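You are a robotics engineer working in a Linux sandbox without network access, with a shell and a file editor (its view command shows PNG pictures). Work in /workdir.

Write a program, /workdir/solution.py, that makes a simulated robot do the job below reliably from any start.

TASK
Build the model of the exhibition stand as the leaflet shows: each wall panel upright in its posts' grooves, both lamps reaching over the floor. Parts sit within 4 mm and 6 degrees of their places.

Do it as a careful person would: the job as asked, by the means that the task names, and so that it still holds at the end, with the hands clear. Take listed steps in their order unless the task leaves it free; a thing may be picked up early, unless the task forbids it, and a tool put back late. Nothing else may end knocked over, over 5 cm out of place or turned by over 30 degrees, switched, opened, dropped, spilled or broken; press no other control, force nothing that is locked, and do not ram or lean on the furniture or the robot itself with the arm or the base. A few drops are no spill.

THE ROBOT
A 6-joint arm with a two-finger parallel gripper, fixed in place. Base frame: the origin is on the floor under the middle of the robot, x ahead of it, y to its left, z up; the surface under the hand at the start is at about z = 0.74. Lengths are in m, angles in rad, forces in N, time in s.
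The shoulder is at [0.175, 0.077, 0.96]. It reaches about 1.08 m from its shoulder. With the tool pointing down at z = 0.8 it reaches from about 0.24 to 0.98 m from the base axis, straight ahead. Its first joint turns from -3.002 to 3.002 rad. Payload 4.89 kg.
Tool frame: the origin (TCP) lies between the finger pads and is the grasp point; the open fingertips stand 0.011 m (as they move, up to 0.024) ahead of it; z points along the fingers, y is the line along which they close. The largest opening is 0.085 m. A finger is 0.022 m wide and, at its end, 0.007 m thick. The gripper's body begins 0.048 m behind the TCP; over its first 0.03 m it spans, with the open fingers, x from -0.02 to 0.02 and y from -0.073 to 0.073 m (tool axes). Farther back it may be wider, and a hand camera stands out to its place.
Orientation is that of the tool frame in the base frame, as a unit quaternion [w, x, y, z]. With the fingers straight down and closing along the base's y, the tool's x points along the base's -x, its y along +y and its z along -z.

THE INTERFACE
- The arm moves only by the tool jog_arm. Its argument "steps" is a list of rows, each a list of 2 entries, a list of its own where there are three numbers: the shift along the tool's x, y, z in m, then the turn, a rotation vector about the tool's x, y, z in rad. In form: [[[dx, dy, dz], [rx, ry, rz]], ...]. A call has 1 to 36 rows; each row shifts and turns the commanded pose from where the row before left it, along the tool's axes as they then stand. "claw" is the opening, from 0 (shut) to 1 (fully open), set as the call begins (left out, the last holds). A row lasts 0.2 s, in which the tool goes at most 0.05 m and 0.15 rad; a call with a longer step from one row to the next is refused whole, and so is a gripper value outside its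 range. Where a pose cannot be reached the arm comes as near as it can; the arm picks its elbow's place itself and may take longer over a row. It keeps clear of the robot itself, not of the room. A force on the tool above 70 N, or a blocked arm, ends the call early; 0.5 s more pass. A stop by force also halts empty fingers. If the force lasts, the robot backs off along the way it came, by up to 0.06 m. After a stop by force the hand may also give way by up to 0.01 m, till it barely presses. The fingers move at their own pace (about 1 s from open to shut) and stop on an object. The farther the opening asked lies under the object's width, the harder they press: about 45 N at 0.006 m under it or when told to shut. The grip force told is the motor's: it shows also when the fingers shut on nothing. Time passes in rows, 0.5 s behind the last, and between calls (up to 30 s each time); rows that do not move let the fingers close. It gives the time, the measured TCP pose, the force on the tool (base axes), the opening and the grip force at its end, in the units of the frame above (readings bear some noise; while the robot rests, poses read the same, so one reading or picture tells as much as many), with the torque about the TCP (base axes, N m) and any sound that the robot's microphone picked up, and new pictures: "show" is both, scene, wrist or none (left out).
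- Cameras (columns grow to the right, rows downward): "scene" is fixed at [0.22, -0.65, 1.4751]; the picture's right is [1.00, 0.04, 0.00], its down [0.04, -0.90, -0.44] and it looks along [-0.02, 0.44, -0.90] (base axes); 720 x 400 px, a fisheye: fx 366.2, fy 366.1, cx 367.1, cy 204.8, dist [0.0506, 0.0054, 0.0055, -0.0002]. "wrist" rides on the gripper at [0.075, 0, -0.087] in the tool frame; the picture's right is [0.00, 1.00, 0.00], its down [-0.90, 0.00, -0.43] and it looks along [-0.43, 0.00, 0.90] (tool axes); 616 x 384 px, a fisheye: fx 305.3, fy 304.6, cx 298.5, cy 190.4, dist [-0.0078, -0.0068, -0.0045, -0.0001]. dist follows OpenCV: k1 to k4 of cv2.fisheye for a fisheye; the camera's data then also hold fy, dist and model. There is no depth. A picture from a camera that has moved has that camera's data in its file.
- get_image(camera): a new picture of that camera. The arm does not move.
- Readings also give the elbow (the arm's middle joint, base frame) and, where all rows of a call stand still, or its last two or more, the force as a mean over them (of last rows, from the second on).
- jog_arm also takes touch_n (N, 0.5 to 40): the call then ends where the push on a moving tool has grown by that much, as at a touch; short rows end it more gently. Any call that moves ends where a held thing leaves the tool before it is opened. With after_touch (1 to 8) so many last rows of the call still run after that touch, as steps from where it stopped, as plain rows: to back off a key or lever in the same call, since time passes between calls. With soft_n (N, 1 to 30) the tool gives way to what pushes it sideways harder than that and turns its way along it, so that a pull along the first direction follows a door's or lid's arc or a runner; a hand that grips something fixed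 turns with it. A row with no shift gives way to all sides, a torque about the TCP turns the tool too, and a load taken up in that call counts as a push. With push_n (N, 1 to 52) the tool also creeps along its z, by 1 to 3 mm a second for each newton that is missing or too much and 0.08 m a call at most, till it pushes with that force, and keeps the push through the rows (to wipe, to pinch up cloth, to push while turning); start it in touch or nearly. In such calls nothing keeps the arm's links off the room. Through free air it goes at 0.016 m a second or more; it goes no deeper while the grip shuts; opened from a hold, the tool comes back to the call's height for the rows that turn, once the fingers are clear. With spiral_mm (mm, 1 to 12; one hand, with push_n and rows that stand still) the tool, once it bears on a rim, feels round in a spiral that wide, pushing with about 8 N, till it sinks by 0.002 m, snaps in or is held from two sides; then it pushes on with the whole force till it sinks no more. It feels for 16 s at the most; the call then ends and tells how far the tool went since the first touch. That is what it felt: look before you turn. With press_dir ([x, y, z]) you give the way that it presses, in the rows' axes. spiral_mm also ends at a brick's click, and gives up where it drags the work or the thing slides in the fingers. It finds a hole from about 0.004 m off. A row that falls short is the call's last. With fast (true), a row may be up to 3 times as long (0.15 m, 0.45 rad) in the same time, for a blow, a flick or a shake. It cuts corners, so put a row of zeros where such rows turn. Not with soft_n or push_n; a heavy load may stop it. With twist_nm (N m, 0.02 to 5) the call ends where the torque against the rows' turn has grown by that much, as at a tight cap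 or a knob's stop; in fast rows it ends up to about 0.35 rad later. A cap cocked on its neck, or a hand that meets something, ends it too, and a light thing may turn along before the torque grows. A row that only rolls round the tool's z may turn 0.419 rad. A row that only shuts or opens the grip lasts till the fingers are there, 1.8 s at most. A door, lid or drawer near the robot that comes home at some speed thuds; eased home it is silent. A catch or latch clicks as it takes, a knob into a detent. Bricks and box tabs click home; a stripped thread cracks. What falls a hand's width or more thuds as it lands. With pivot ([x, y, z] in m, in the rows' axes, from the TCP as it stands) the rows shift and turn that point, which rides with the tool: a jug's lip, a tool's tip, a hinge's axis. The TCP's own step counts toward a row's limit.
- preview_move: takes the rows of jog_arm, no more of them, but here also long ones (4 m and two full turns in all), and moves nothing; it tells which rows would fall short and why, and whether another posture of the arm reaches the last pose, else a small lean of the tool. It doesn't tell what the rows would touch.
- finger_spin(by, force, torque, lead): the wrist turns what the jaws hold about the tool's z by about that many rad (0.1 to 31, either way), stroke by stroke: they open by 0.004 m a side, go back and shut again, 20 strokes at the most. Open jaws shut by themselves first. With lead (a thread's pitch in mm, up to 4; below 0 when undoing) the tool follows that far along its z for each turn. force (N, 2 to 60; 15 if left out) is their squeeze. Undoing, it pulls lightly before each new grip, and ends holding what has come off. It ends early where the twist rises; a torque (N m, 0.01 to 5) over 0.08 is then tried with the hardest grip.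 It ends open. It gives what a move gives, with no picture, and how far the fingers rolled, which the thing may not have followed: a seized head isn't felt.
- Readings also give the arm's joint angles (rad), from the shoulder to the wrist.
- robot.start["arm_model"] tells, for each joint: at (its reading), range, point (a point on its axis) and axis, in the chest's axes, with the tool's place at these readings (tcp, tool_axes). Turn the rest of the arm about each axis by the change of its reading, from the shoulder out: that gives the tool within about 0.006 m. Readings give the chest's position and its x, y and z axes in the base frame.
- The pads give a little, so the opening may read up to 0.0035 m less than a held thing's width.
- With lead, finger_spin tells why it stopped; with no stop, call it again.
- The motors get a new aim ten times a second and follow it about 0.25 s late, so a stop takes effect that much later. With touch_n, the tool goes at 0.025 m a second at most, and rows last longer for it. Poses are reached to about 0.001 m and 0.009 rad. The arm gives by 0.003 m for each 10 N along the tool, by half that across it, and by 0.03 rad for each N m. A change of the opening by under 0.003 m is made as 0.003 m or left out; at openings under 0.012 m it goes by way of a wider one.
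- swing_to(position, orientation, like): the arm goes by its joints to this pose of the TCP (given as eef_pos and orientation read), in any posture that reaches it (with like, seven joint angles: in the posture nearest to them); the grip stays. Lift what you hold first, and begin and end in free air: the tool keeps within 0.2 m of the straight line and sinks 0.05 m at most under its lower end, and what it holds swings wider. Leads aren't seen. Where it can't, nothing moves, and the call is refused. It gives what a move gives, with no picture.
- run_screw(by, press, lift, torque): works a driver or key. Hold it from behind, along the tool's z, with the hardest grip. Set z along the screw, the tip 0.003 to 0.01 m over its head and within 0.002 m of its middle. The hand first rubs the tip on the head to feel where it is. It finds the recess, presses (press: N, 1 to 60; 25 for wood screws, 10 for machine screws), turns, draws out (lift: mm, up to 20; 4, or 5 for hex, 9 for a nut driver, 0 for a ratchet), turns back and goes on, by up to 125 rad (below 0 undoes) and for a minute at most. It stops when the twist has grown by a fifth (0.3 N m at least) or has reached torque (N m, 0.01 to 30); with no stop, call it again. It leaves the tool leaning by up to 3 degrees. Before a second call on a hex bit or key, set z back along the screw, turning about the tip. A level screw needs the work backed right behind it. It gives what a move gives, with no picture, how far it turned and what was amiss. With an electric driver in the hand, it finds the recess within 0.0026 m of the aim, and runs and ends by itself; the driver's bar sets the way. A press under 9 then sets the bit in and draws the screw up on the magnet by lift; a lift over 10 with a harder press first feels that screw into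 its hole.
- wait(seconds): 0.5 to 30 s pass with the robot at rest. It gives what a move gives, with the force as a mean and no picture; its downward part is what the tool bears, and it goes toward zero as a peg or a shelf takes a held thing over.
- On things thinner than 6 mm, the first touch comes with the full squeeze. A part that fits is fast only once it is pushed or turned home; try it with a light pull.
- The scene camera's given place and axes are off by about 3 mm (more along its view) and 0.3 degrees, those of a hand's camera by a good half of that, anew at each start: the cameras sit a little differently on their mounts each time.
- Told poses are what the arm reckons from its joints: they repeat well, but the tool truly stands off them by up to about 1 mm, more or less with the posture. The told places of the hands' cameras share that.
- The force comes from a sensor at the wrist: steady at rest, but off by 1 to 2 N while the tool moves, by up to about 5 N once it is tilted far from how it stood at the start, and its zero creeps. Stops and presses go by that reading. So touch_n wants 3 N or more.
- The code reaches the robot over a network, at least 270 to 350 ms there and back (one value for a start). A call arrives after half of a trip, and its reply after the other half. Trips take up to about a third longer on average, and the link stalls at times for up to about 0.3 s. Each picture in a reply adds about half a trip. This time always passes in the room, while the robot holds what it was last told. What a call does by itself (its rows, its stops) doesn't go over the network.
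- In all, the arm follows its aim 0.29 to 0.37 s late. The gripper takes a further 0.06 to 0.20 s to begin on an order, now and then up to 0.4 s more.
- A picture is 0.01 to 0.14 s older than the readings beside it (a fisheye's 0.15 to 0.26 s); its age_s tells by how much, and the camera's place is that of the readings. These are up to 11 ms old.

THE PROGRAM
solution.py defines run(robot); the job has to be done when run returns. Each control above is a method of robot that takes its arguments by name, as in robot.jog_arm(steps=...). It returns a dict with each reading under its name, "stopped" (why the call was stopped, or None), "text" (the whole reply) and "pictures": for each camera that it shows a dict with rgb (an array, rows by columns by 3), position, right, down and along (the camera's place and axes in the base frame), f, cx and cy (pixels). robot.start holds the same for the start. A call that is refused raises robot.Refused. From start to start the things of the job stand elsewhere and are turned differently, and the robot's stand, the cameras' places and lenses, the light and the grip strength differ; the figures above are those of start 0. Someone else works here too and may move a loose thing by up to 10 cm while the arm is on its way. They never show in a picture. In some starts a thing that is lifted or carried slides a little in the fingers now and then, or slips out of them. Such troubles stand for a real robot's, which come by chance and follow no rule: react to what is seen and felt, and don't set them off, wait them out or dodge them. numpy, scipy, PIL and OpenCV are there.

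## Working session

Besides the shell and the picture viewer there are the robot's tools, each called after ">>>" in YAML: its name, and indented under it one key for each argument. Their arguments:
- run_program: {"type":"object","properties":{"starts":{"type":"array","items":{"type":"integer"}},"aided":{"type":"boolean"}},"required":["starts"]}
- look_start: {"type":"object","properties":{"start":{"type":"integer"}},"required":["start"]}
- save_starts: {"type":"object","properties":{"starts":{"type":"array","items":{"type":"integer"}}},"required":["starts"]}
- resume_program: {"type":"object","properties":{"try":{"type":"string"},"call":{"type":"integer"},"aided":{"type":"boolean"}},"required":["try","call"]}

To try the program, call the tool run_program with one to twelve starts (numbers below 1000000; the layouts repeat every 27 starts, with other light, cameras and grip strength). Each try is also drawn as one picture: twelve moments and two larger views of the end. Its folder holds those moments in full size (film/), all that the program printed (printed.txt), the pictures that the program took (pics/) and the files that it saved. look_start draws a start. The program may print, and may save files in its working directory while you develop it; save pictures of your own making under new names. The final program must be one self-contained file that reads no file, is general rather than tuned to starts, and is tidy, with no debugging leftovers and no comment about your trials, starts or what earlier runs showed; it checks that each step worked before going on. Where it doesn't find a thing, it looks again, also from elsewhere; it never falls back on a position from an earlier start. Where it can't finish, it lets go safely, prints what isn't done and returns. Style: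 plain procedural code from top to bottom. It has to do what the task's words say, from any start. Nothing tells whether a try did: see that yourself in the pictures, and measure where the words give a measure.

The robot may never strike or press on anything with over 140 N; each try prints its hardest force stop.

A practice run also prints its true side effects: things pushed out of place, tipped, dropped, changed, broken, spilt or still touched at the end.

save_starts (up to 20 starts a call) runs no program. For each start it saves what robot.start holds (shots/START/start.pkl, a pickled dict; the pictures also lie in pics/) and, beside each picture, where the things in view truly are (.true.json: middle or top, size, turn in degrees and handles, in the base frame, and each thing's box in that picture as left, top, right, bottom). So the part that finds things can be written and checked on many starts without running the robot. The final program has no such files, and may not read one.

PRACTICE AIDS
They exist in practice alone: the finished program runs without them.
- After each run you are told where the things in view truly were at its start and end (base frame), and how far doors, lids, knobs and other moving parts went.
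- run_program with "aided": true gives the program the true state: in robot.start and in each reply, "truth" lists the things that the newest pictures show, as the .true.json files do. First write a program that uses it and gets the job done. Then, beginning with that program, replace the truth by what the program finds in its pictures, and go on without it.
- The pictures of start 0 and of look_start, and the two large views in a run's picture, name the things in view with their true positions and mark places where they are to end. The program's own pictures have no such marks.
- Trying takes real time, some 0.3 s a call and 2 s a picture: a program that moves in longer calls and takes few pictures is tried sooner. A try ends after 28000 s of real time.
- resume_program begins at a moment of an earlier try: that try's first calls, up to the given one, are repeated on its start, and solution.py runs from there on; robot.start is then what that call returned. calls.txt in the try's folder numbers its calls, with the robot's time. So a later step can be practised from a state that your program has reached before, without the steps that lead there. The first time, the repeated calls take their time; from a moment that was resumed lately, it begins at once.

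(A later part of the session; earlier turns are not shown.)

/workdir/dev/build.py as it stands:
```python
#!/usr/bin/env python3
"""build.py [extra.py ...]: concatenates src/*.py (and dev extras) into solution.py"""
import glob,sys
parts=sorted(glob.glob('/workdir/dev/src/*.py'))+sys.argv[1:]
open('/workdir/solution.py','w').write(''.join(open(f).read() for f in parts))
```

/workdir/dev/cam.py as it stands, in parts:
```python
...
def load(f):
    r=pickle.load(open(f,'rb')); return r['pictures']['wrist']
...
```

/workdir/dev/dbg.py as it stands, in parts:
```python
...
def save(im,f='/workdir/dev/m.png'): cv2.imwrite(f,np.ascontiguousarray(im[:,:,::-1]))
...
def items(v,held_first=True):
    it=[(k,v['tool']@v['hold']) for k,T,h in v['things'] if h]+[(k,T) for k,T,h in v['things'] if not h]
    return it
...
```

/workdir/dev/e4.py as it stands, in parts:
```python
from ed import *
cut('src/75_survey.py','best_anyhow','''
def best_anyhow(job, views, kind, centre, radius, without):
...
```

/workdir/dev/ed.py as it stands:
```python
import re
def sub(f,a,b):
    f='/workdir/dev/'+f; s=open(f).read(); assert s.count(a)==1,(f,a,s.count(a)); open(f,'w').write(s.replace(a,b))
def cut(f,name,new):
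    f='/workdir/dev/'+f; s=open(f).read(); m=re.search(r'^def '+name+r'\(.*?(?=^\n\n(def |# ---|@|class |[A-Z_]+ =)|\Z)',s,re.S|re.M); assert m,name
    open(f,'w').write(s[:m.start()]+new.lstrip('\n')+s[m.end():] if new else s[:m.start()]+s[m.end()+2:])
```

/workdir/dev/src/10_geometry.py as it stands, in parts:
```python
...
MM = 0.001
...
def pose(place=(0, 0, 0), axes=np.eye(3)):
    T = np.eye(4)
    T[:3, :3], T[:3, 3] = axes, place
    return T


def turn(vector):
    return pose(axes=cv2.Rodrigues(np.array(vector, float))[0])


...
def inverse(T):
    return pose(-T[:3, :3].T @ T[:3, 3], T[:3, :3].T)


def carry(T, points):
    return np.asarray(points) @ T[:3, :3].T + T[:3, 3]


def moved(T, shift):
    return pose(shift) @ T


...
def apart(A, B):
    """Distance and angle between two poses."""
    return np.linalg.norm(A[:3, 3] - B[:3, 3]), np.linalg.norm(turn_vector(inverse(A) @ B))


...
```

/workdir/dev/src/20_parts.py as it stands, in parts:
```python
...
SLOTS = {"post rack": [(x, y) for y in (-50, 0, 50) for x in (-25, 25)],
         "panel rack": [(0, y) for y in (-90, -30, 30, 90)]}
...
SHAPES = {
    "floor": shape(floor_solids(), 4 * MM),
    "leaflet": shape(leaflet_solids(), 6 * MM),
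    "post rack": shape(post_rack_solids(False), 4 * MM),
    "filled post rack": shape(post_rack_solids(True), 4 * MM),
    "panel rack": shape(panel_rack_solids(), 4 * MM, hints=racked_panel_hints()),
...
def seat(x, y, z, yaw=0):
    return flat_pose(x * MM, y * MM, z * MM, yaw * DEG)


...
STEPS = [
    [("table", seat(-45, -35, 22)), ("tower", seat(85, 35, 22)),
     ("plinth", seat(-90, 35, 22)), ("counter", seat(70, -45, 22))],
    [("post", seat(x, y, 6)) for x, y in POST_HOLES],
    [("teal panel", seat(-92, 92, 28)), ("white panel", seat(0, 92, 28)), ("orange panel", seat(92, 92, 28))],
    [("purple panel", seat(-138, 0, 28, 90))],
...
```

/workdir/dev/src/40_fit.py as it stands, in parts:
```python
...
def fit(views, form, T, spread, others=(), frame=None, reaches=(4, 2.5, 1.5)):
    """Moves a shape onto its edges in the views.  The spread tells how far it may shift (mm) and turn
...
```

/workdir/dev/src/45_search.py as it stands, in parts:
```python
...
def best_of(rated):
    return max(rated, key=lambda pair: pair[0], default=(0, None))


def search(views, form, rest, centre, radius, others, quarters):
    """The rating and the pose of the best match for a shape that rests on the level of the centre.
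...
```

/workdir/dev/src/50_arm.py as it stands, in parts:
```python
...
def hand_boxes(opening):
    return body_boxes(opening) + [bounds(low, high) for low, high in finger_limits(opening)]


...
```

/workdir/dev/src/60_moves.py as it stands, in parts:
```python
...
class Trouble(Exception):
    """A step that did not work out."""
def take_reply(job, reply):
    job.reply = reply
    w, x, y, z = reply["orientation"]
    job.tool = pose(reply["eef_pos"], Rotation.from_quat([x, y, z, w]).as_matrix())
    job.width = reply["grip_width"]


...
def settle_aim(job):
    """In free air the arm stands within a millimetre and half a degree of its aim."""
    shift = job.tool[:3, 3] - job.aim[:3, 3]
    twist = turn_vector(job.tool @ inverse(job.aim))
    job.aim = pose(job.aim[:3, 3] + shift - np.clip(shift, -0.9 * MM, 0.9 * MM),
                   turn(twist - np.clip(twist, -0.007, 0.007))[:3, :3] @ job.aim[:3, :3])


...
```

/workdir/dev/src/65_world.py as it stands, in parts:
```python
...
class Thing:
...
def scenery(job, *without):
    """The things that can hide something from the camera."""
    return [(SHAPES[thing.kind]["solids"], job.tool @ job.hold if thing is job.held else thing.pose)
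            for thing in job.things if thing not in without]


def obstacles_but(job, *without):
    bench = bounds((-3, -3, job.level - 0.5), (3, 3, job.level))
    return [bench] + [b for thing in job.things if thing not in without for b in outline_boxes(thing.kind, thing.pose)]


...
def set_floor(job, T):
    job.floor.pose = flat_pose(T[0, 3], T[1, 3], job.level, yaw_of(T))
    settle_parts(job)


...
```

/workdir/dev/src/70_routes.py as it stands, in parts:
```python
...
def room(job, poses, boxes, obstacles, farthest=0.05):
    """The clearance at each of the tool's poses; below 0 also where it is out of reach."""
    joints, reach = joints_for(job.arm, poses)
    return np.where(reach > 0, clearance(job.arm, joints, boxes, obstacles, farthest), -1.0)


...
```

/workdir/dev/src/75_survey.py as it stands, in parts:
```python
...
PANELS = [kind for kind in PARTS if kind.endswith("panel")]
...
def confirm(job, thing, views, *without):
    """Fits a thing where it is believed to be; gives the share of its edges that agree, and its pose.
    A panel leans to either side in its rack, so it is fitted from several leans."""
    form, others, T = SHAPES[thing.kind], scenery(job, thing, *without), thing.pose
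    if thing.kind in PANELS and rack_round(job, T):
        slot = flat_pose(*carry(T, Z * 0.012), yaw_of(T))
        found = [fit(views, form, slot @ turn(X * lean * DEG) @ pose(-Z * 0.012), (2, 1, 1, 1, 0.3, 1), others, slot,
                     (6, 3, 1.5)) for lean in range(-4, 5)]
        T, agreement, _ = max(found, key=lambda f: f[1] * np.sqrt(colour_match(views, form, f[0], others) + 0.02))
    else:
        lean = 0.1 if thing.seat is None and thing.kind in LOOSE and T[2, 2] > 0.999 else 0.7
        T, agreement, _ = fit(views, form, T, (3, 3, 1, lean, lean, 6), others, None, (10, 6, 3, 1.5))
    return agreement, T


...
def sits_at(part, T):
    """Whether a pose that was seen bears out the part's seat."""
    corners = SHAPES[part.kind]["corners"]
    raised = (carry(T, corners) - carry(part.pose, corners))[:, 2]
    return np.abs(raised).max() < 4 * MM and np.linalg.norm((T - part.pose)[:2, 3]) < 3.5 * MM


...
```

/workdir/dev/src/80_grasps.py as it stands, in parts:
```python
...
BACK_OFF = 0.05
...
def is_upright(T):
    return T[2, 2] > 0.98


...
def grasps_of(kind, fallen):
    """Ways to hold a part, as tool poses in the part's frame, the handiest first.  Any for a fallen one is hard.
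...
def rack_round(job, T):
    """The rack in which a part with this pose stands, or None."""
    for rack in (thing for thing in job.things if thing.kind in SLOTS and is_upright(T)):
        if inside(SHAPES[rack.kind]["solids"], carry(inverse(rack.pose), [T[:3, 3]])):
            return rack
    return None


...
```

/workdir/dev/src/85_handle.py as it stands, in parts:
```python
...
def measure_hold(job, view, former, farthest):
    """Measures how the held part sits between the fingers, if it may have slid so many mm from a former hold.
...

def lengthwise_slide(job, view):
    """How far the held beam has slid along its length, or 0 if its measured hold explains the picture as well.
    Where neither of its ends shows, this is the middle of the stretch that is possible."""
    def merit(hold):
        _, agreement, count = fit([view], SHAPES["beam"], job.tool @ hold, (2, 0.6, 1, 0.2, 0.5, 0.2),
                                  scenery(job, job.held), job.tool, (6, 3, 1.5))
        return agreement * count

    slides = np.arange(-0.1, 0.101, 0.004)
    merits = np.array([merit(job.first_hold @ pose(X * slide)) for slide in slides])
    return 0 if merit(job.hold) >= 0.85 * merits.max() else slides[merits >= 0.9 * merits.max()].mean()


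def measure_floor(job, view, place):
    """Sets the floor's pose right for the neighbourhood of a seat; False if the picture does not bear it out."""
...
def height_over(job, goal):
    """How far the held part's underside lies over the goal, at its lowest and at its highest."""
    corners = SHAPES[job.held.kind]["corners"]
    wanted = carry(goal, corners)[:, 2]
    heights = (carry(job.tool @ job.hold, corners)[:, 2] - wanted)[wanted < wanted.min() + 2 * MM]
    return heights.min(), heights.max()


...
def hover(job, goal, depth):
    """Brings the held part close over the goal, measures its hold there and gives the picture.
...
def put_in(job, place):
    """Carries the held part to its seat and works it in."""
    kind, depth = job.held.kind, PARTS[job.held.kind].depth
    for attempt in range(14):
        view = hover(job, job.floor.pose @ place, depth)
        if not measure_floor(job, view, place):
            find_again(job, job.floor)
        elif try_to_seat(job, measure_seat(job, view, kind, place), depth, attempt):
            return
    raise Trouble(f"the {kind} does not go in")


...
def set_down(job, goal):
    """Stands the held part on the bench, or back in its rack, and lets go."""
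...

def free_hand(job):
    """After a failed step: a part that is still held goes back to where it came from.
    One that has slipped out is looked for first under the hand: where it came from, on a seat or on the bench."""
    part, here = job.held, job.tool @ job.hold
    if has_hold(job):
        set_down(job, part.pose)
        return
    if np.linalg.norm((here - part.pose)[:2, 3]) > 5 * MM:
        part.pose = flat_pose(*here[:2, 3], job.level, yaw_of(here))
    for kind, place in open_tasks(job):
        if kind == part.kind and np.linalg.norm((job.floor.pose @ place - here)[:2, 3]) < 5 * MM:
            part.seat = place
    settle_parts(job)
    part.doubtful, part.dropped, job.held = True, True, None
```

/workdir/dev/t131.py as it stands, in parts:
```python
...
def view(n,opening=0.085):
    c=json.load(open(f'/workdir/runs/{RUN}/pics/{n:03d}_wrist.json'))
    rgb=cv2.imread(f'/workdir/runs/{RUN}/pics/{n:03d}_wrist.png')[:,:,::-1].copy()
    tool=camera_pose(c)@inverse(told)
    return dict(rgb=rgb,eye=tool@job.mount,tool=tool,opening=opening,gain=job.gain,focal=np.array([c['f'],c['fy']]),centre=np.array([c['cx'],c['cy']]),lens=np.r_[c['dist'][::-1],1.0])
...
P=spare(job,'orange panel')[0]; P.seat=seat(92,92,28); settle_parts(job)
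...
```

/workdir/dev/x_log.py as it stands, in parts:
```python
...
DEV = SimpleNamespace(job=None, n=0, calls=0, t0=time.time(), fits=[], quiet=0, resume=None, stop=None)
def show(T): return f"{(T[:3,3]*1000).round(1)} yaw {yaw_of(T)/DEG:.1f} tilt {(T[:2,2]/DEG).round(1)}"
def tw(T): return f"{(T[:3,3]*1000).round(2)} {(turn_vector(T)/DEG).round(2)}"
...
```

View /workdir/dev/m.png

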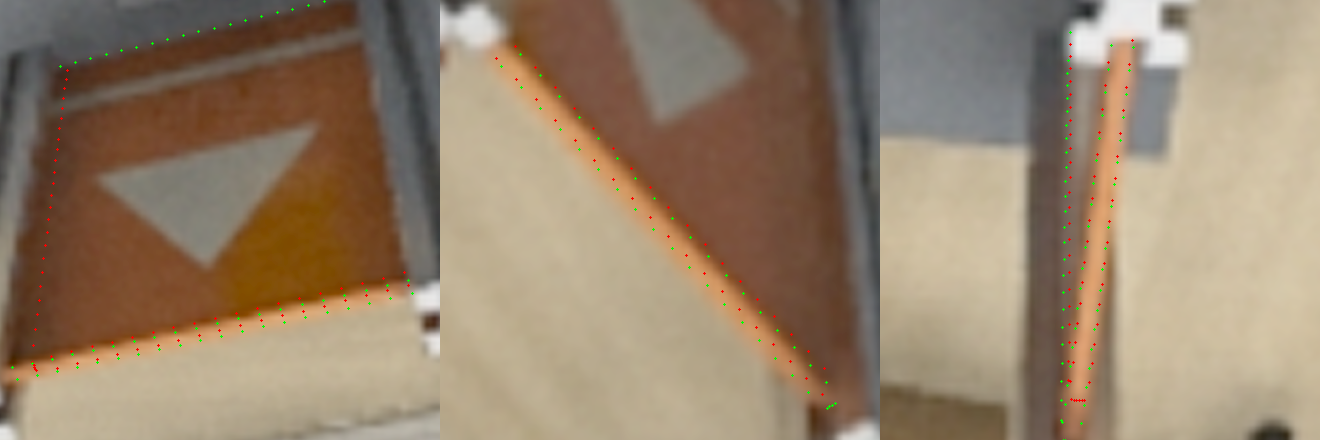

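```bash
cd /workdir/dev; ls -d ../runs/04[0-6]*/v | wc -l; ls -d ../runs/03[5-9]*/v | wc -l; cat > t132.py <<'E'
from wd import *
import collections,re
from multiprocessing import Pool
SEATS=[(k,p) for st in STEPS for k,p in st]
def cases(run):
    L=open(run+'/log.txt').read().split('\n')
    out=[]
    for i,l in enumerate(L):
        m=re.match(r'\[(\d+)\]\s+confirm (.*?) 1 ',l)
        if m and i>2 and 'floor True' in L[i-1] and 'POKE' in L[i-2] and 'True' in L[i-2]: out.append((run,int(m[1]),m[2]))
    return out
def tight(job,part,views): 
    T,a,_=fit(views,SHAPES[part.kind],part.pose,(1,1,1,.3,.3,.5),scenery(job,part),None,(3,1.5)); return a,T
def one(c):
    run,n,kind=c
    v=pickle.load(open(f'{run}/v/{n:04d}.pkl','rb')); v['rgb']=cv2.imdecode(v['png'],1)
    job=SimpleNamespace(things=[Thing(k,T) for k,T,h in v['things']],held=None); job.floor=job.things[0]; job.level=job.floor.pose[2,3]
    for t in job.things:
        W=inverse(job.floor.pose)@t.pose
        if any(k==t.kind and np.linalg.norm((W-p)[:3,3])<1e-4 for k,p in SEATS): t.seat=W
    tip=carry(v['tool'],Z*0.06)
    part=min([t for t in job.things if t.kind==kind and t.seat is not None],key=lambda t:np.linalg.norm((t.pose[:3,3]-tip)[:2]))
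    measure_floor(job,v,part.seat); P=part.pose.copy(); res=[]
    for d in ((0,0,0),(0,0,-6),(0,0,-11),(0,5,0),(5,0,0),(0,9,0)):
        part.pose=P@pose(np.array(d)*MM)
        a,T=confirm(job,part,[v]); b,U=tight(job,part,[v])
        res.append((a,sits_at(part,T),b,sits_at(part,U)))
    return kind.split()[-1],np.array(res,float),c
if __name__=='__main__':
    C=[c for r in sorted(glob.glob('/workdir/runs/04[0126]_*')) if glob.glob(r+'/v') for c in cases(r)]
    print(len(C))
    R=Pool(2).map(one,C); pickle.dump(R,open('cache/t132.pkl','wb'))
E
OMP_NUM_THREADS=1 timeout 570 python3 t132.py; cat > t133.py <<'E'
import pickle,numpy as np
np.set_printoptions(suppress=True,precision=2,linewidth=200)
R=pickle.load(open('cache/t132.pkl','rb'))
print('accepted share for: true, raised6, raised11, y5, x5, y9')
for k in sorted({r[0] for r in R}):
    A=np.array([r[1] for r in R if r[0]==k]); a,s,b,u=np.moveaxis(A,-1,0)
    old=(a>=.55)&(s>0); print(k,len(A),'old',old.mean(0))
    for m in (0,0.05):
        new=np.where(b>a-m,(b>=.55)&(u>0),old); print('      new',m,new.mean(0))
E
python3 t133.py
```

```text
17
22
202
accepted share for: true, raised6, raised11, y5, x5, y9
beam 11 old [1.   0.09 0.   0.   0.   0.  ]
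      new 0 [1.   0.18 0.   0.   0.   0.  ]
      new 0.05 [1.   0.55 0.09 0.   0.   0.  ]
counter 13 old [1.   0.31 0.   0.   0.   0.  ]
      new 0 [1.   0.15 0.   0.   0.   0.  ]
      new 0.05 [1.   0.15 0.   0.   0.   0.  ]
lamp 22 old [1.   0.59 0.   0.   0.   0.  ]
      new 0 [1.   0.59 0.   0.   0.   0.  ]
      new 0.05 [1.   0.59 0.   0.   0.   0.  ]
panel 46 old [1.   0.85 0.93 0.48 0.93 0.02]
      new 0 [1.   0.89 0.98 0.54 0.96 0.02]
      new 0.05 [1.   0.93 1.   0.54 0.96 0.02]
plinth 14 old [1.   0.79 0.   0.07 0.07 0.  ]
      new 0 [1.   0.79 0.   0.07 0.07 0.  ]
      new 0.05 [1.   0.79 0.   0.07 0.07 0.  ]
post 71 old [1.   0.75 0.56 0.18 0.07 0.01]
      new 0 [1.   0.79 0.59 0.18 0.08 0.01]
      new 0.05 [1.   0.73 0.51 0.14 0.08 0.01]
table 12 old [1. 1. 0. 0. 0. 0.]
      new 0 [1. 1. 0. 0. 0. 0.]
      new 0.05 [1. 1. 0. 0. 0. 0.]
tower 13 old [1.   0.62 0.46 0.   0.   0.  ]
      new 0 [1.   0.62 0.46 0.   0.   0.  ]
      new 0.05 [1.   0.62 0.46 0.   0.   0.  ]
```

```bash
cd /workdir/dev; cat > t134.py <<'E'
from t131 import *
v=view(261,0.021); measure_floor(job,v,P.seat)
seatpose=P.pose.copy()
grab=v['tool']@pose(Z*BACK_OFF)
print('tool in panel frame',tw(inverse(seatpose)@grab))
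true=inverse(grab)@seatpose
job.held=P; job.width=0.0028; P.seat=None
for name,first in (('true',true),('-4.2',true@pose(-X*4.2*MM)),('-6',true@pose(-X*6*MM))):
    print(name)
    for h,p in ((268,272),(275,281),(285,289),(292,297),(310,314)):
        v=view(h,0.0028); job.tool=v['tool']; job.hold=first
        a=measure_hold(job,v,first,45); H=job.hold
        v=view(p,0.0028); job.tool=v['tool']
        b=measure_hold(job,v,job.hold,3)
        print('  ',h,round(a,2),tw(inverse(true)@H),'| poke',round(b,2),tw(inverse(true)@job.hold),np.round(height_over(job,seatpose),4))
E
OMP_NUM_THREADS=1 timeout 550 python3 t134.py; sed -n 205,240p ../runs/047_start442/calls.txt | tr '\n' ';'
```

```text
tool in panel frame [ -8.17   0.71 105.41] [  0.63 179.39   0.06]
true
   268 0.25 [-0.85 -1.04  0.66] [-0.44  1.22  0.2 ] | poke 0.37 [-0.97 -1.32  0.69] [-0.06  1.26  0.04] [0.1243 0.1306]
   275 0.41 [-0.49 -0.55  0.07] [-0.71  0.21  0.53] | poke 0.37 [-0.37 -0.93  0.05] [-0.91  0.16  0.64] [0.1229 0.1273]
   285 0.38 [-0.57 -1.31 -0.27] [-0.03  1.32 -0.03] | poke 0.54 [-0.5  -2.61 -0.2 ] [-0.49  1.28 -0.72] [0.1219 0.1289]
   292 0.37 [-0.48  1.98 -0.07] [-0.01  0.24  0.41] | poke 0.87 [-0.56  1.56 -0.17] [ 0.05  0.29 -0.29] [0.1242 0.1292]
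   310 0.42 [-0.49 -1.45 -0.23] [-0.    1.28 -0.21] | poke 0.56 [-0.41 -2.62 -0.19] [-0.5   1.23 -0.74] [0.125  0.1312]
-4.2
   268 0.36 [ 0.18  2.23 -0.54] [ 0.15 -3.83  0.45] | poke 0.6 [-4.56  1.74 -0.3 ] [ 0.15  1.89 -0.31] [0.1231 0.1303]
   275 0.4 [ 1.92  0.12 -9.06] [-0.36 -4.37  0.41] | poke 0.44 [ 0.72  1.32 -9.36] [-0.15 -3.47  0.06] [0.1152 0.1161]
   285 0.34 [ 1.99 -1.18 -9.07] [ 0.   -4.4  -0.08] | poke 0.67 [12.9  -2.83 -1.98] [-0.56 -9.6  -0.69] [0.1184 0.1272]
   292 0.41 [-0.34 -1.25  0.04] [ 0.   -1.07 -0.03] | poke 0.53 [-9.16 -2.55 -0.18] [-0.49  4.75 -0.71] [0.1215 0.1329]
   310 0.38 [ 2.06 -1.4  -8.95] [ 0.03 -4.3  -0.33] | poke 0.7 [21.12 -2.95 -3.37] [ -0.58 -13.02  -0.72] [0.1166 0.1311]
-6
   268 0.37 [-0.23 -1.11  1.01] [ 0.01 -3.93 -0.03] | poke 0.53 [-17.59  -2.47   1.2 ] [-0.49  7.87 -0.7 ] [0.121  0.1367]
   275 0.35 [-0.44  0.55  1.94] [-0.23 -3.48  0.34] | poke 0.58 [-8.57  1.49  1.5 ] [ 0.    3.12 -0.29] [0.1226 0.1313]
   285 0.48 [ 5.77 -1.82  0.95] [-0.12 -7.63 -0.64] | poke 0.66 [ 4.69 -2.72 -0.79] [-0.55 -6.35 -0.73] [0.1225 0.1265]
   292 0.48 [-0.35 -1.51  0.04] [ 0.03 -1.06 -0.39] | poke 0.52 [-9.14 -2.54 -0.2 ] [-0.49  4.75 -0.74] [0.1215 0.1329]
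   310 0.39 [ 6.6  -2.87  1.34] [-0.64 -7.91 -0.47] | poke 0.66 [ 5.1  -2.78 -0.38] [-0.59 -6.75 -0.71] [0.1249 0.1304]
205 587.9 s jog_arm;206 590.8 s jog_arm;207 592.0 s jog_arm;208 593.3 s jog_arm;209 594.5 s jog_arm;210 597.0 s jog_arm;211 598.8 s jog_arm;212 607.4 s jog_arm;213 609.6 s jog_arm;214 612.1 s jog_arm;215 613.8 s jog_arm;216 616.8 s jog_arm;217 621.8 s jog_arm;218 625.8 s jog_arm;219 631.6 s jog_arm;220 632.8 s preview_move;221 636.3 s jog_arm;222 637.7 s jog_arm;223 641.1 s jog_arm;224 642.9 s jog_arm;225 647.5 s jog_arm;226 649.5 s jog_arm;227 651.3 s jog_arm;228 654.5 s jog_arm;229 655.7 s jog_arm;230 658.1 s jog_arm;231 659.9 s jog_arm;232 661.9 s jog_arm;233 664.8 s jog_arm;234 666.6 s jog_arm;235 670.4 s jog_arm;236 671.6 s jog_arm;237 672.8 s jog_arm;238 674.0 s jog_arm;239 676.5 s jog_arm;240 678.4 s jog_arm;
```

```bash
cd /workdir/dev; cat > t134.py <<'E'
from t131 import *
v=view(261,0.021); measure_floor(job,v,P.seat)
seatpose=P.pose.copy()
G=grasps_of('orange panel',False)
grab=inverse(seatpose)@v['tool']@pose(Z*BACK_OFF)
g=min(G,key=lambda g:np.dot(apart(g.tool,grab),(1,0.1))); print(tw(g.tool),tw(grab))
true=inverse(pose(X*grab[0,3])@g.tool)
job.held=P; job.width=0.0028; P.seat=None
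for name,first in (('true',true),('as believed',inverse(g.tool))):
    print(name)
    for h,p in ((268,272),(275,281),(285,289),(292,297),(310,314)):
        v=view(h,0.0028); job.tool=v['tool']; job.hold=first
        a=measure_hold(job,v,first,45); H=job.hold
        v=view(p,0.0028); job.tool=v['tool']
        b=measure_hold(job,v,job.hold,3)
        print('  ',h,round(a,2),tw(inverse(true)@H),'| poke',round(b,2),tw(inverse(true)@job.hold),np.round(height_over(job,seatpose),4))
E
OMP_NUM_THREADS=1 timeout 550 python3 t134.py
```

```text
[ -0.     0.   106.07] [  0. 180.   0.] [ -8.17   0.71 105.41] [  0.63 179.39   0.06]
true
   268 0.9 [-1.46  0.6  -0.05] [-0.09  0.86 -0.09] | poke 0.88 [-1.4   0.64 -0.03] [-0.06  0.84 -0.1 ] [0.1238 0.1285]
   275 0.91 [-1.38  0.54 -0.79] [-0.12  1.03 -0.09] | poke 0.86 [-1.2   0.65 -0.74] [-0.06  0.93 -0.1 ] [0.1214 0.126 ]
   285 0.93 [-1.48  0.56 -0.21] [-0.11  0.92 -0.09] | poke 0.86 [-0.61  0.63 -0.14] [-0.08  0.54 -0.09] [0.1223 0.1274]
   292 0.9 [-1.38  0.57 -0.73] [-0.1   1.03 -0.08] | poke 0.88 [-1.5   0.51 -0.64] [-0.14  1.05 -0.13] [0.1231 0.1283]
   310 0.93 [-1.4   0.58 -0.14] [-0.1   0.88 -0.07] | poke 0.85 [-0.81  0.53  0.  ] [-0.12  0.62 -0.12] [0.1255 0.1299]
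as believed
   268 0.68 [-1.43  0.86  2.39] [ 0.02 -3.2  -0.17] | poke 0.69 [-9.54  0.83  2.31] [ 0.    3.64 -0.18] [0.1244 0.1332]
   275 0.72 [-1.51  0.93  3.28] [ 0.04 -4.68 -0.22] | poke 0.68 [-2.47  0.93  2.92] [ 0.05 -3.92 -0.22] [0.1262 0.1286]
   285 0.71 [-1.51  0.93  3.31] [ 0.04 -4.72 -0.23] | poke 0.66 [-19.11   0.98   4.35] [ 0.05  7.12 -0.25] [0.123  0.1375]
   292 0.68 [-1.51  0.29  3.42] [-0.26 -5.08 -0.1 ] | poke 0.69 [-1.6   0.53  3.05] [-0.15 -4.33 -0.27] [0.1281 0.1307]
   310 0.73 [-1.45  0.91  3.3 ] [ 0.03 -4.64 -0.22] | poke 0.65 [-19.69   0.94   4.93] [ 0.03  7.25 -0.26] [0.1265 0.1404]
```

```bash
cd /workdir; python3 - <<'E'
from PIL import Image, ImageDraw
import glob,json
fs=sorted(glob.glob('runs/047_start436/pics/*_wrist.json'))[16:52]
for f in fs:
    c=json.load(open(f)); print(f[-14:-11],c['position'],c['along'])
W=Image.new('RGB',(6*300,6*220))
for k,f in enumerate(fs):
    W.paste(Image.open(f[:-4]+'png').crop((150,130,450,330)),((k%6)*300,(k//6)*220+20))
    ImageDraw.Draw(W).text(((k%6)*300+4,(k//6)*220+4),f[-14:-11])
W.save('/tmp/a.png')
E
```

```text
026 [0.6398, 0.6196, 1.057] [-0.3908, -0.179, -0.903]
029 [0.8343, 0.4766, 0.876] [0.0357, 0.8231, -0.5667]
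039 [0.4129, 0.5755, 0.8798] [0.5657, 0.6012, -0.5645]
050 [0.4128, 0.5766, 0.8794] [0.571, 0.5963, -0.5643]
057 [0.413, 0.5756, 0.8794] [0.5706, 0.5961, -0.5648]
065 [0.4124, 0.5752, 0.8794] [0.5709, 0.596, -0.5647]
073 [0.4124, 0.5754, 0.8797] [0.571, 0.5961, -0.5645]
080 [0.4123, 0.5753, 0.8794] [0.571, 0.5962, -0.5644]
088 [0.4131, 0.5759, 0.8796] [0.5708, 0.5965, -0.5643]
095 [0.4129, 0.5758, 0.8797] [0.5708, 0.5965, -0.5643]
103 [0.4125, 0.575, 0.8789] [0.5749, 0.5993, -0.5572]
114 [0.4128, 0.575, 0.8791] [0.5688, 0.6001, -0.5625]
121 [0.413, 0.5752, 0.8794] [0.5689, 0.6001, -0.5624]
131 [0.4133, 0.5759, 0.8792] [0.5671, 0.6008, -0.5633]
141 [0.4135, 0.5758, 0.8802] [0.5663, 0.5972, -0.568]
150 [0.4136, 0.5751, 0.8799] [0.5676, 0.5992, -0.5646]
161 [0.827, 0.5054, 0.8504] [0.105, 0.8181, -0.5654]
170 [0.8229, 0.4808, 0.8743] [0.1078, 0.814, -0.5708]
173 [0.8404, 0.6088, 0.9492] [0.0113, 0.0816, -0.9966]
181 [0.0914, 0.6882, 0.9264] [-0.0386, -0.0711, -0.9967]
187 [0.1035, 0.7076, 0.9504] [-0.0366, -0.06, -0.9975]
190 [0.1634, 0.6623, 0.9199] [-0.3719, 0.2152, -0.903]
198 [0.4409, 0.6052, 0.9174] [0.2996, 0.3166, -0.9001]
206 [0.4421, 0.6057, 0.9404] [0.2934, 0.3122, -0.9036]
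209 [0.8945, 0.2781, 0.9436] [-0.2614, 0.3445, -0.9017]
217 [0.5687, 0.4853, 0.94] [0.2977, 0.3193, -0.8997]
224 [0.5678, 0.4825, 0.965] [0.2988, 0.3295, -0.8956]
226 [0.6086, 0.1242, 0.9348] [0.4282, 0.0775, -0.9004]
234 [0.4266, 0.5251, 0.9328] [0.2906, 0.3164, -0.903]
242 [0.4364, 0.5157, 0.967] [0.2397, 0.3607, -0.9014]
244 [0.8755, 0.1877, 0.9342] [0.0865, 0.4246, -0.9012]
251 [0.6489, 0.2815, 1.0602] [0.4627, 0.2337, -0.8552]
252 [0.8283, 0.1834, 1.0596] [-0.0477, 0.5193, -0.8533]
253 [0.6765, 0.4844, 1.061] [0.3788, -0.3473, -0.8579]
256 [0.8423, 0.1601, 0.8494] [0.1391, 0.8146, -0.5631]
264 [0.6492, 0.2744, 0.9089] [-0.4654, 0.3266, -0.8227]
```

View /tmp/a.png

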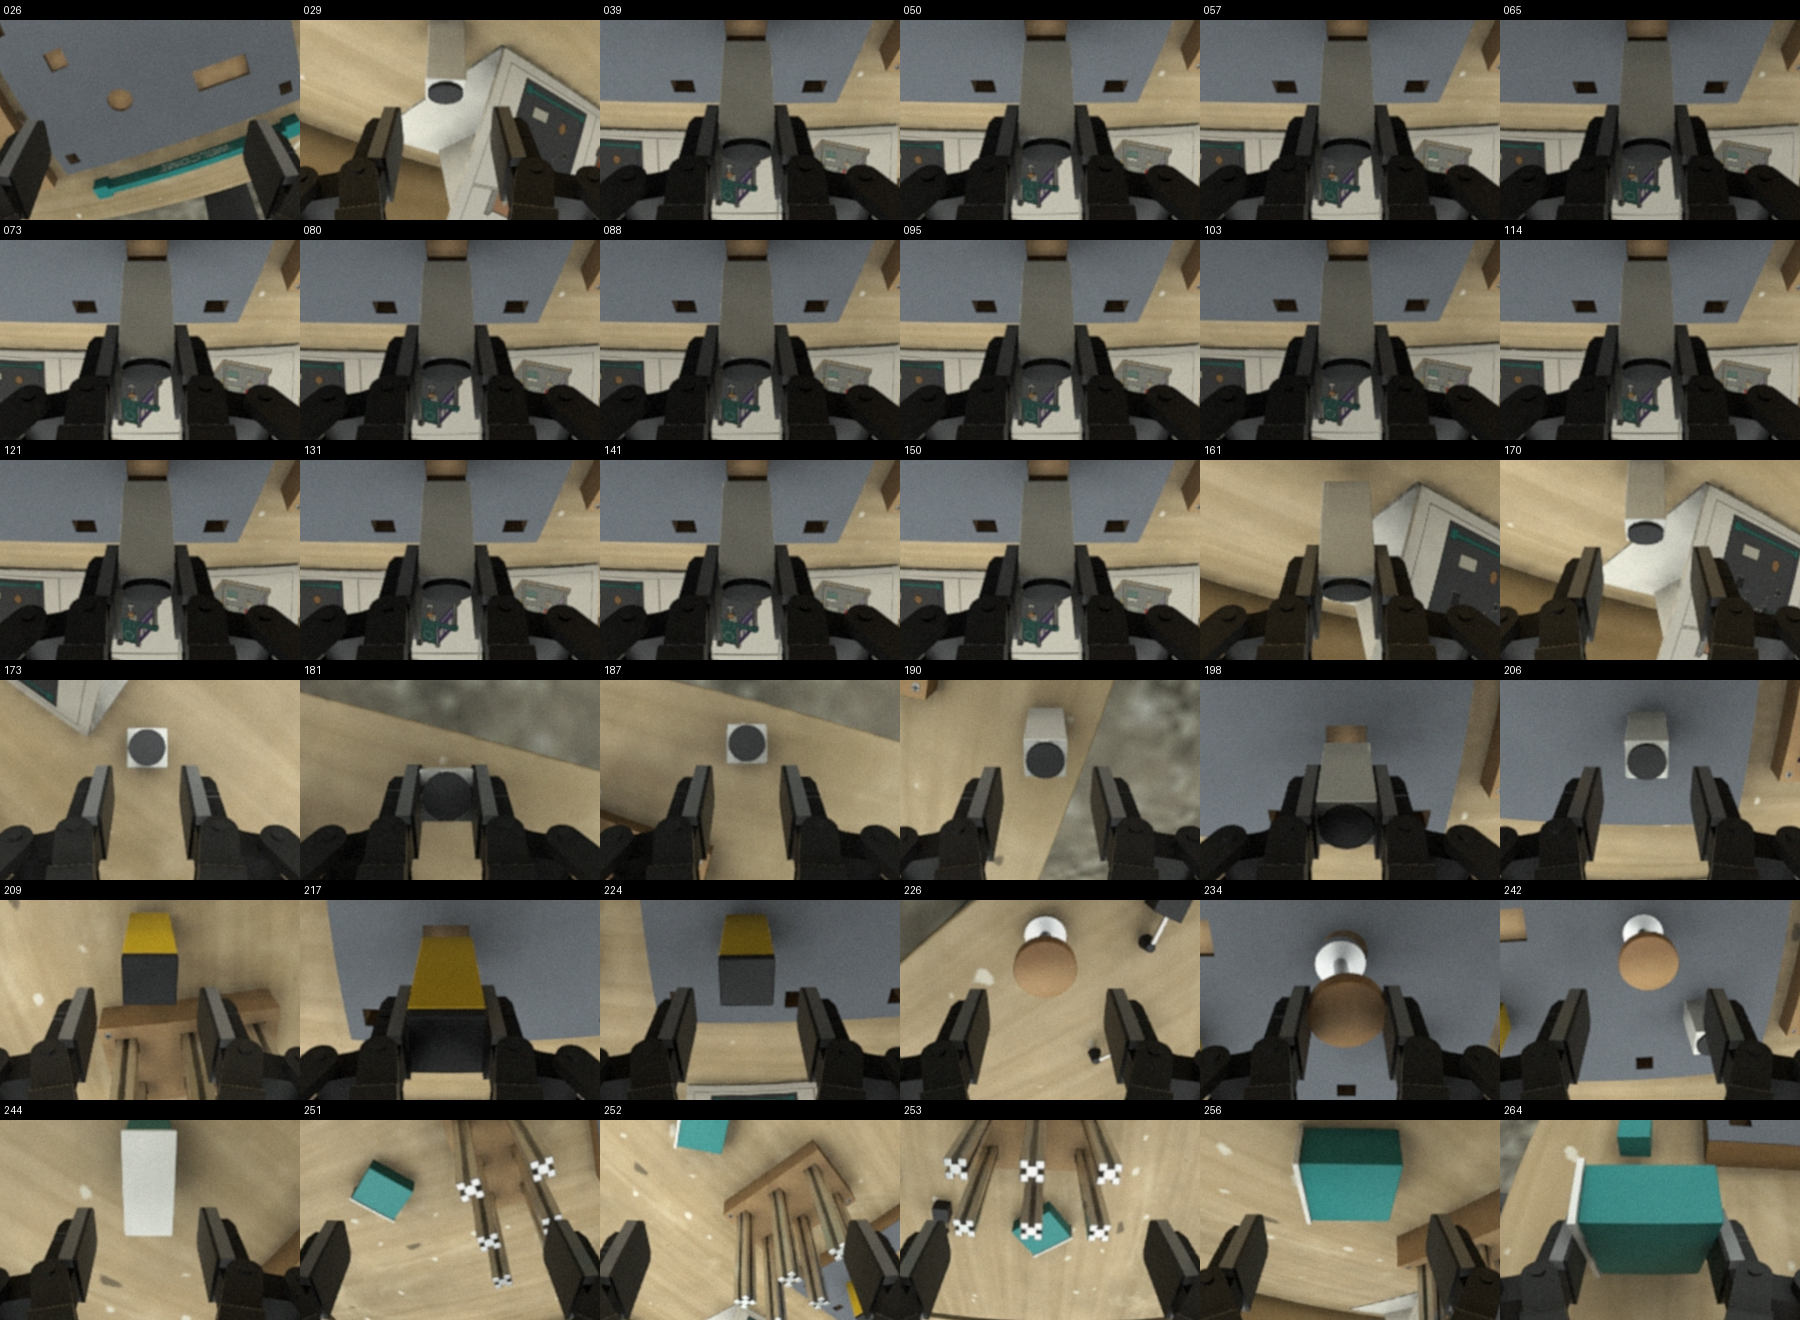

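```bash
cd /workdir/dev; cat > e_.py <<'E'
from ed import *
sub('src/75_survey.py','''    A panel leans to either side in its rack, so it is fitted from several leans."""''',
'''    A panel leans to either side in its rack, so it is fitted from several leans.
    On its seat the grooves hide its ends, so there the fit may not shift it lengthwise."""''')
sub('src/75_survey.py','''    else:
        lean = 0.1 if thing.seat is None''','''    elif thing.kind in PANELS and thing.seat is not None:
        found = [fit(views, form, T, (0.1, 3, 1, 0.7, 0.3, 6), others, T, reaches)
                 for reaches in ((3, 1.5), (10, 6, 3, 1.5))]
        T, agreement, _ = max(found, key=lambda f: f[1])
    else:
        lean = 0.1 if thing.seat is None''')
sub('src/85_handle.py','''def lengthwise_slide(job, view):''','''def measure_hold_afresh(job, view):
    """Measures the hold as if the part had been taken beside the point that was meant, and keeps the best."""
    found = []
    for aside in (0, -7, 7):
        agreement = measure_hold(job, view, job.first_hold @ pose(X * aside * MM), 45)
        found.append((agreement - 0.05 * (aside != 0), job.hold))
    job.hold = job.first_hold = best_of(found)[1]


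def lengthwise_slide(job, view):''')
sub('src/85_handle.py','''        view = hover(job, job.floor.pose @ place, depth)
        if not measure_floor''','''        view = hover(job, job.floor.pose @ place, depth)
        if kind in PANELS and attempt % 4 == 3:
            measure_hold_afresh(job, view)
        if not measure_floor''')
sub('src/85_handle.py','''def free_hand(job):
    """After a failed step: a part that is still held goes back to where it came from.''','''def place_of_return(job, part):
    """Where the held part came from; but a panel that stood upright will stand again only in its slot."""
    if part.kind not in PANELS or not is_upright(part.pose) or rack_round(job, part.pose):
        return part.pose
    slots = [part.home, part.home @ turn(Z * np.pi)]
    free = room(job, [T @ inverse(job.hold) for T in slots], hand_boxes(job.width), obstacles_but(job, part))
    return slots[free.argmax()]


def free_hand(job):
    """After a failed step: a part that is still held is put back.''')
sub('src/85_handle.py','''        set_down(job, part.pose)
        return
    if np''','''        set_down(job, place_of_return(job, part))
        return
    if np''')
E
python3 e_.py && cat > t135.py <<'E'
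from t131 import *
v=view(256,0.021); measure_floor(job,v,P.seat)
a,T=confirm(job,P,[v]); print('close',a,tw(inverse(P.pose)@T),sits_at(P,T))
a,T=confirm(job,P,[view(n) for n in (257,258,259)]); print('far',a,tw(inverse(P.pose)@T),sits_at(P,T))
print('absent:',confirm(job,P,[view(n) for n in (413,414,415)])[0], confirm(job,P,[view(403,0.021)])[0], 'on top of posts', confirm(job,P,[view(397,0.021)])[0])
v=view(261,0.021); measure_floor(job,v,P.seat)
seatpose=P.pose.copy(); G=grasps_of('orange panel',False)
grab=inverse(seatpose)@v['tool']@pose(Z*BACK_OFF)
g=min(G,key=lambda g:np.dot(apart(g.tool,grab),(1,0.1)))
true=inverse(pose(X*grab[0,3])@g.tool)
job.held=P; job.width=0.0028; P.seat=None
for name,first in (('true',true),('as believed',inverse(g.tool))):
    print(name)
    for h,p in ((268,272),(275,281),(285,289),(292,297),(310,314)):
        v=view(h,0.0028); job.tool=v['tool']; job.hold=job.first_hold=first
        measure_hold_afresh(job,v); H=job.hold
        v=view(p,0.0028); job.tool=v['tool']
        b=measure_hold(job,v,job.hold,3)
        print('  ',h,tw(inverse(true)@H),'| poke',round(b,2),tw(inverse(true)@job.hold),np.round(height_over(job,seatpose),4))
P.home=job.things[9].pose@seat(0,-30,4); print(show(place_of_return(job,P)))
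E
OMP_NUM_THREADS=1 timeout 250 python3 t135.py; OMP_NUM_THREADS=1 timeout 300 python3 t132.py; python3 t133.py | grep -A0 "panel"
```

```text
close 0.8783783783783784 [-0.    1.42 -0.4 ] [ 0.25 -0.04  0.03] True
far 0.7430167597765364 [ 0.01  0.66 -0.1 ] [ 0.11  0.1  -0.11] True
absent: 0.2972972972972973 0.43137254901960786 on top of posts 0.36
true
   268 [-1.43  0.6  -0.04] [-0.1   0.86 -0.09] | poke 0.88 [-1.36  0.64 -0.02] [-0.06  0.84 -0.1 ] [0.1237 0.1285]
   275 [-1.44  0.55 -0.19] [-0.12  0.94 -0.09] | poke 0.86 [-1.26  0.65 -0.16] [-0.06  0.84 -0.1 ] [0.122  0.1265]
   285 [-1.44  0.56 -0.18] [-0.11  0.91 -0.08] | poke 0.86 [-0.58  0.63 -0.11] [-0.07  0.53 -0.09] [0.1223 0.1274]
   292 [-1.36  0.57 -0.72] [-0.1   1.03 -0.08] | poke 0.88 [-1.47  0.51 -0.63] [-0.13  1.05 -0.13] [0.1231 0.1283]
   310 [-1.37  0.58 -0.12] [-0.1   0.88 -0.07] | poke 0.85 [-0.78  0.53  0.01] [-0.12  0.61 -0.12] [0.1255 0.1299]
as believed
   268 [-1.46  0.61 -0.11] [-0.09  0.89 -0.08] | poke 0.88 [-1.35  0.64 -0.09] [-0.06  0.85 -0.09] [0.1236 0.1284]
   275 [-1.58  0.57  0.5 ] [-0.11  0.84 -0.07] | poke 0.86 [-1.37  0.66  0.42] [-0.06  0.76 -0.09] [0.1227 0.127 ]
   285 [-1.47  0.59 -0.16] [-0.1   0.92 -0.07] | poke 0.86 [-0.6   0.64 -0.11] [-0.07  0.54 -0.08] [0.1223 0.1274]
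   292 [-1.67  0.58  1.18] [-0.1   0.74 -0.06] | poke 0.88 [-1.77  0.5   1.1 ] [-0.14  0.8  -0.13] [0.125  0.1298]
   310 [-1.39  0.61 -0.13] [-0.09  0.89 -0.05] | poke 0.85 [-0.79  0.54  0.01] [-0.11  0.62 -0.12] [0.1255 0.1299]
[283.14 593.45 743.83] yaw 135.02 tilt [0.26 0.23]
202
panel 46 old [1.   1.   1.   0.57 1.   0.02]
```

```bash
cd /workdir/dev; python3 - <<'E'
import glob,re,collections
C=collections.Counter(); H=[]
for f in sorted(glob.glob('/workdir/runs/0[34]*/log.txt')):
    L=open(f).read().split('\n')
    for i,l in enumerate(L[:-3]):
        m=re.search(r'POKE (.*?) (True|False) \[(.*?)\]',l)
        if m and 'floor' in L[i+1] and 'confirm' in L[i+2]:
            C[m[1].split()[-1],m[2]]+=1
            if m[2]=='False': print(f.split('/')[-2],l, '|',L[i+2],'|',L[i+3][:60])
            elif 'panel' in m[1]: H.append(float(m[3].split()[2]))
print(C); H.sort(); print(H[:5],H[-8:])
E
cat > t136.py <<'E'
from t131 import *
v=view(256,0.021); measure_floor(job,v,P.seat); set_floor(job,job.floor.pose); S=P.pose.copy()
V=[view(n) for n in (257,258,259)]
for d in (0,3,5,7,11,20,40):
    P.pose=moved(S,-Z*d*MM); a,T=confirm(job,P,V); print(d,round(a,2),tw(inverse(P.pose)@T),sits_at(P,T))
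E
OMP_NUM_THREADS=1 timeout 250 python3 t136.py
```

```text
034_start342 [295]   POKE lamp False [-0.4   0.23 -1.58] [0.42 0.16 0.33] [0.3, -0.2, 7.6] | [298]   confirm lamp 1 0.85 [-0.1   0.93 -1.09] [-0.25 -0.01  0.37] | [298] ===== ['beam'] held None doubt [] 1194 s
036_start400 [305]   POKE lamp False [-0.05 -0.1  -0.72] [-0.11 -0.13  0.21] [-0.4, -1.4, 6.7] | [308]   confirm lamp 1 0.84 [-0.43  0.42 -0.7 ] [0.11 0.29 0.5 ] | [308] ===== ['lamp'] held None doubt [] 1390 s
036_start406 [328]   POKE lamp False [ 0.21  1.04 -0.52] [-0.13  0.43 -0.03] [-0.6, -0.2, 6.1] | [331]   confirm lamp 1 0.85 [-0.08 -0.   -0.31] [-0.33  0.04 -0.48] | [331] ===== ['beam'] held None doubt [] 1459 s
037_start402 [420]   POKE beam False [ 0.1  -0.38  3.02] [-0.1  -0.57  0.01] [-0.4, 0.5, 2.1] | [423]   confirm beam 1 0.92 [-0.06 -0.3  -0.43] [ 0.07 -0.44 -0.08] | [423] ===== [] held None doubt ['beam'] 1016 s
038_start357 [1155]   POKE beam False [ 0.62 -0.32  3.19] [-0.2 -0.3  0.2] [0.4, 0.3, 1.0] | [1158]   confirm beam 1 0.6 [ 0.99 -1.88 -1.15] [-0.3   1.84  0.75] | [1158] ===== [] held None doubt ['beam'] 4234 s
042_start417 [206]   POKE post False [0.92 0.23 5.77] [ 0.89 -0.3  -0.15] [-0.1, 1.4, 0.7] | [211]   confirm post 1 0.76 [-0.91 -0.8   0.03] [-0.33  0.28  0.43] | [211] ===== ['teal panel'] held None doubt [] 982 s
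Counter({('post', 'True'): 240, ('panel', 'True'): 150, ('lamp', 'True'): 69, ('plinth', 'True'): 43, ('tower', 'True'): 43, ('counter', 'True'): 41, ('table', 'True'): 41, ('beam', 'True'): 33, ('lamp', 'False'): 3, ('beam', 'False'): 2, ('post', 'False'): 1})
[-6.53, -3.22, -2.96, -2.94, -2.92] [0.72, 0.75, 0.89, 1.37, 2.22, 2.95, 4.35, 4.61]
0 0.75 [ 0.    0.67 -0.03] [ 0.1   0.09 -0.11] True
3 0.7 [0.01 0.78 2.75] [ 0.11  0.16 -0.17] True
5 0.72 [0.02 0.73 4.58] [ 0.06  0.19 -0.15] False
7 0.6 [-0.01  0.61  1.86] [-0.05 -0.1  -0.09] True
11 0.49 [0.   0.88 3.05] [-0.11  0.   -0.35] True
20 0.35 [-0.    0.5   0.33] [-0.76 -0.03 -0.49] True
40 0.25 [-0.    0.67 -0.08] [ 0.24 -0.02  0.15] True
```

```bash
cd /workdir/dev; cat > t137.py <<'E'
from t131 import *
v=view(256,0.021); measure_floor(job,v,P.seat); set_floor(job,job.floor.pose)
P.pose=P.pose@pose(-X*4.2*MM); P.seat=None
rack=[t for t in job.things if t.kind=='panel rack'][0]
slots=[rack.pose@seat(x,y,4) for x,y in SLOTS['panel rack']]
for t,T in zip([t for t in job.things if t.kind in PANELS],slots): t.home=T; print(t.kind,show(T),show(t.pose))
job.tool=job.aim=view(259)['tool']; job.width=0.085
d={k:v for k,v in vars(job).items() if k not in ('robot','reply','grasp')}
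d['things']=[(t.kind,t.pose,t.seat,t.doubtful,t.home,t.dropped) for t in job.things]; d['floor']=0
pickle.dump(d,open('/workdir/dev/cache/r442_0219.pkl','wb'))
E
OMP_NUM_THREADS=1 python3 t137.py; cat > x_res2.py <<'E'
_run2=run
def run(robot):
    DEV.resume='/workdir/dev/cache/r442_0219.pkl'
    state=SimpleNamespace(phase=0,fail=False)
    _put=put_in
    def put(job,place):
        if state.fail:
            state.fail=False; raise Trouble('forced')
        return _put(job,place)
    globals()['put_in']=put
    def stop(job):
        part=[t for t in job.things if t.kind=='orange panel'][0]
        if part.seat is not None and not part.doubtful and not job.held:
            state.phase+=1
            if state.phase==2: return True
            part.seat=None; state.fail=True
        return DEV.calls>500
    DEV.stop=stop
    _r=restore
    def r2(robot,f):
        job=_r(robot,f); take_reply(job,robot.start); settle_aim(job); P('aim',tw(inverse(job.tool)@job.aim)); return job
    globals()['restore']=r2
    _run2(robot)
E
python3 build.py x_log.py x_res2.py
```

```text
white panel [240.72 551.01 744.2 ] yaw -44.98 tilt [0.26 0.23] [240.32 551.89 743.51] yaw -45.11 tilt [1.64 1.28]
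orange panel [283.14 593.45 743.83] yaw -44.98 tilt [0.26 0.23] [640.87 443.58 767.51] yaw -37.77 tilt [0. 0.]
teal panel [325.55 635.88 743.47] yaw -44.98 tilt [0.26 0.23] [325.73 636.33 742.89] yaw -45.19 tilt [1.46 1.49]
purple panel [367.97 678.32 743.11] yaw -44.98 tilt [0.26 0.23] [368.68 678.36 743.35] yaw -45.14 tilt [-1.51 -0.97]
```

>>> resume_program:
  try: "047_start442"
  call: 219

```text
start 442: the program ran to its end; ended at 775 s after 55 calls; force stops 0; side effects: none; picture: runs/049_start442/film.png
truly, at the start (base frame, m): model floor middle [0.515, 0.424, 0.754], turned -38.0 degrees; grooved post middle [0.703, 0.237, 0.821], turned -45.0 degrees; grooved post middle [0.739, 0.202, 0.821], turned -45.0 degrees; grooved post middle [0.739, 0.273, 0.821], turned -45.0 degrees; grooved post middle [0.774, 0.237, 0.821], turned -45.0 degrees; grooved post middle [0.774, 0.308, 0.821], turned -45.0 degrees; grooved post middle [0.81, 0.273, 0.821], turned -45.0 degrees; white wall panel middle [0.242, 0.553, 0.804], turned -45.0 degrees; orange wall panel middle [0.284, 0.595, 0.804], turned -45.0 degrees; teal wall panel middle [0.326, 0.638, 0.804], turned -45.0 degrees; purple wall panel middle [0.366, 0.678, 0.804], turned -45.0 degrees; model counter middle [0.712, 0.093, 0.766], turned 141.0 degrees; model plinth middle [0.679, 0.542, 0.765], turned 141.0 degrees; model tower middle [0.779, 0.421, 0.778], turned -175.0 degrees; model table middle [0.879, 0.133, 0.769], turned -1.0 degrees; fascia beam middle [0.342, 0.325, 0.751], turned -41.0 degrees
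truly, at the end (base frame, m): model floor middle [0.515, 0.425, 0.754], turned -38.0 degrees; grooved post middle [0.462, 0.582, 0.823], turned 52.0 degrees; grooved post middle [0.349, 0.436, 0.823], turned 52.0 degrees; grooved post middle [0.534, 0.526, 0.823], turned -38.0 degrees; grooved post middle [0.568, 0.267, 0.823], turned -38.0 degrees; grooved post middle [0.68, 0.413, 0.823], turned -38.0 degrees; grooved post middle [0.607, 0.469, 0.823], turned -38.0 degrees; white wall panel middle [0.242, 0.553, 0.804], turned -45.0 degrees; orange wall panel middle [0.643, 0.442, 0.828], turned -38.0 degrees; teal wall panel middle [0.326, 0.638, 0.804], turned -45.0 degrees; purple wall panel middle [0.366, 0.678, 0.804], turned -45.0 degrees; model counter middle [0.543, 0.346, 0.788], turned 143.0 degrees; model plinth middle [0.465, 0.507, 0.787], turned 52.0 degrees; model tower middle [0.603, 0.4, 0.8], turned -128.0 degrees; model table middle [0.457, 0.424, 0.791], turned 24.0 degrees; fascia beam middle [0.342, 0.325, 0.751], turned -41.0 degrees
Trouble: forced.
```

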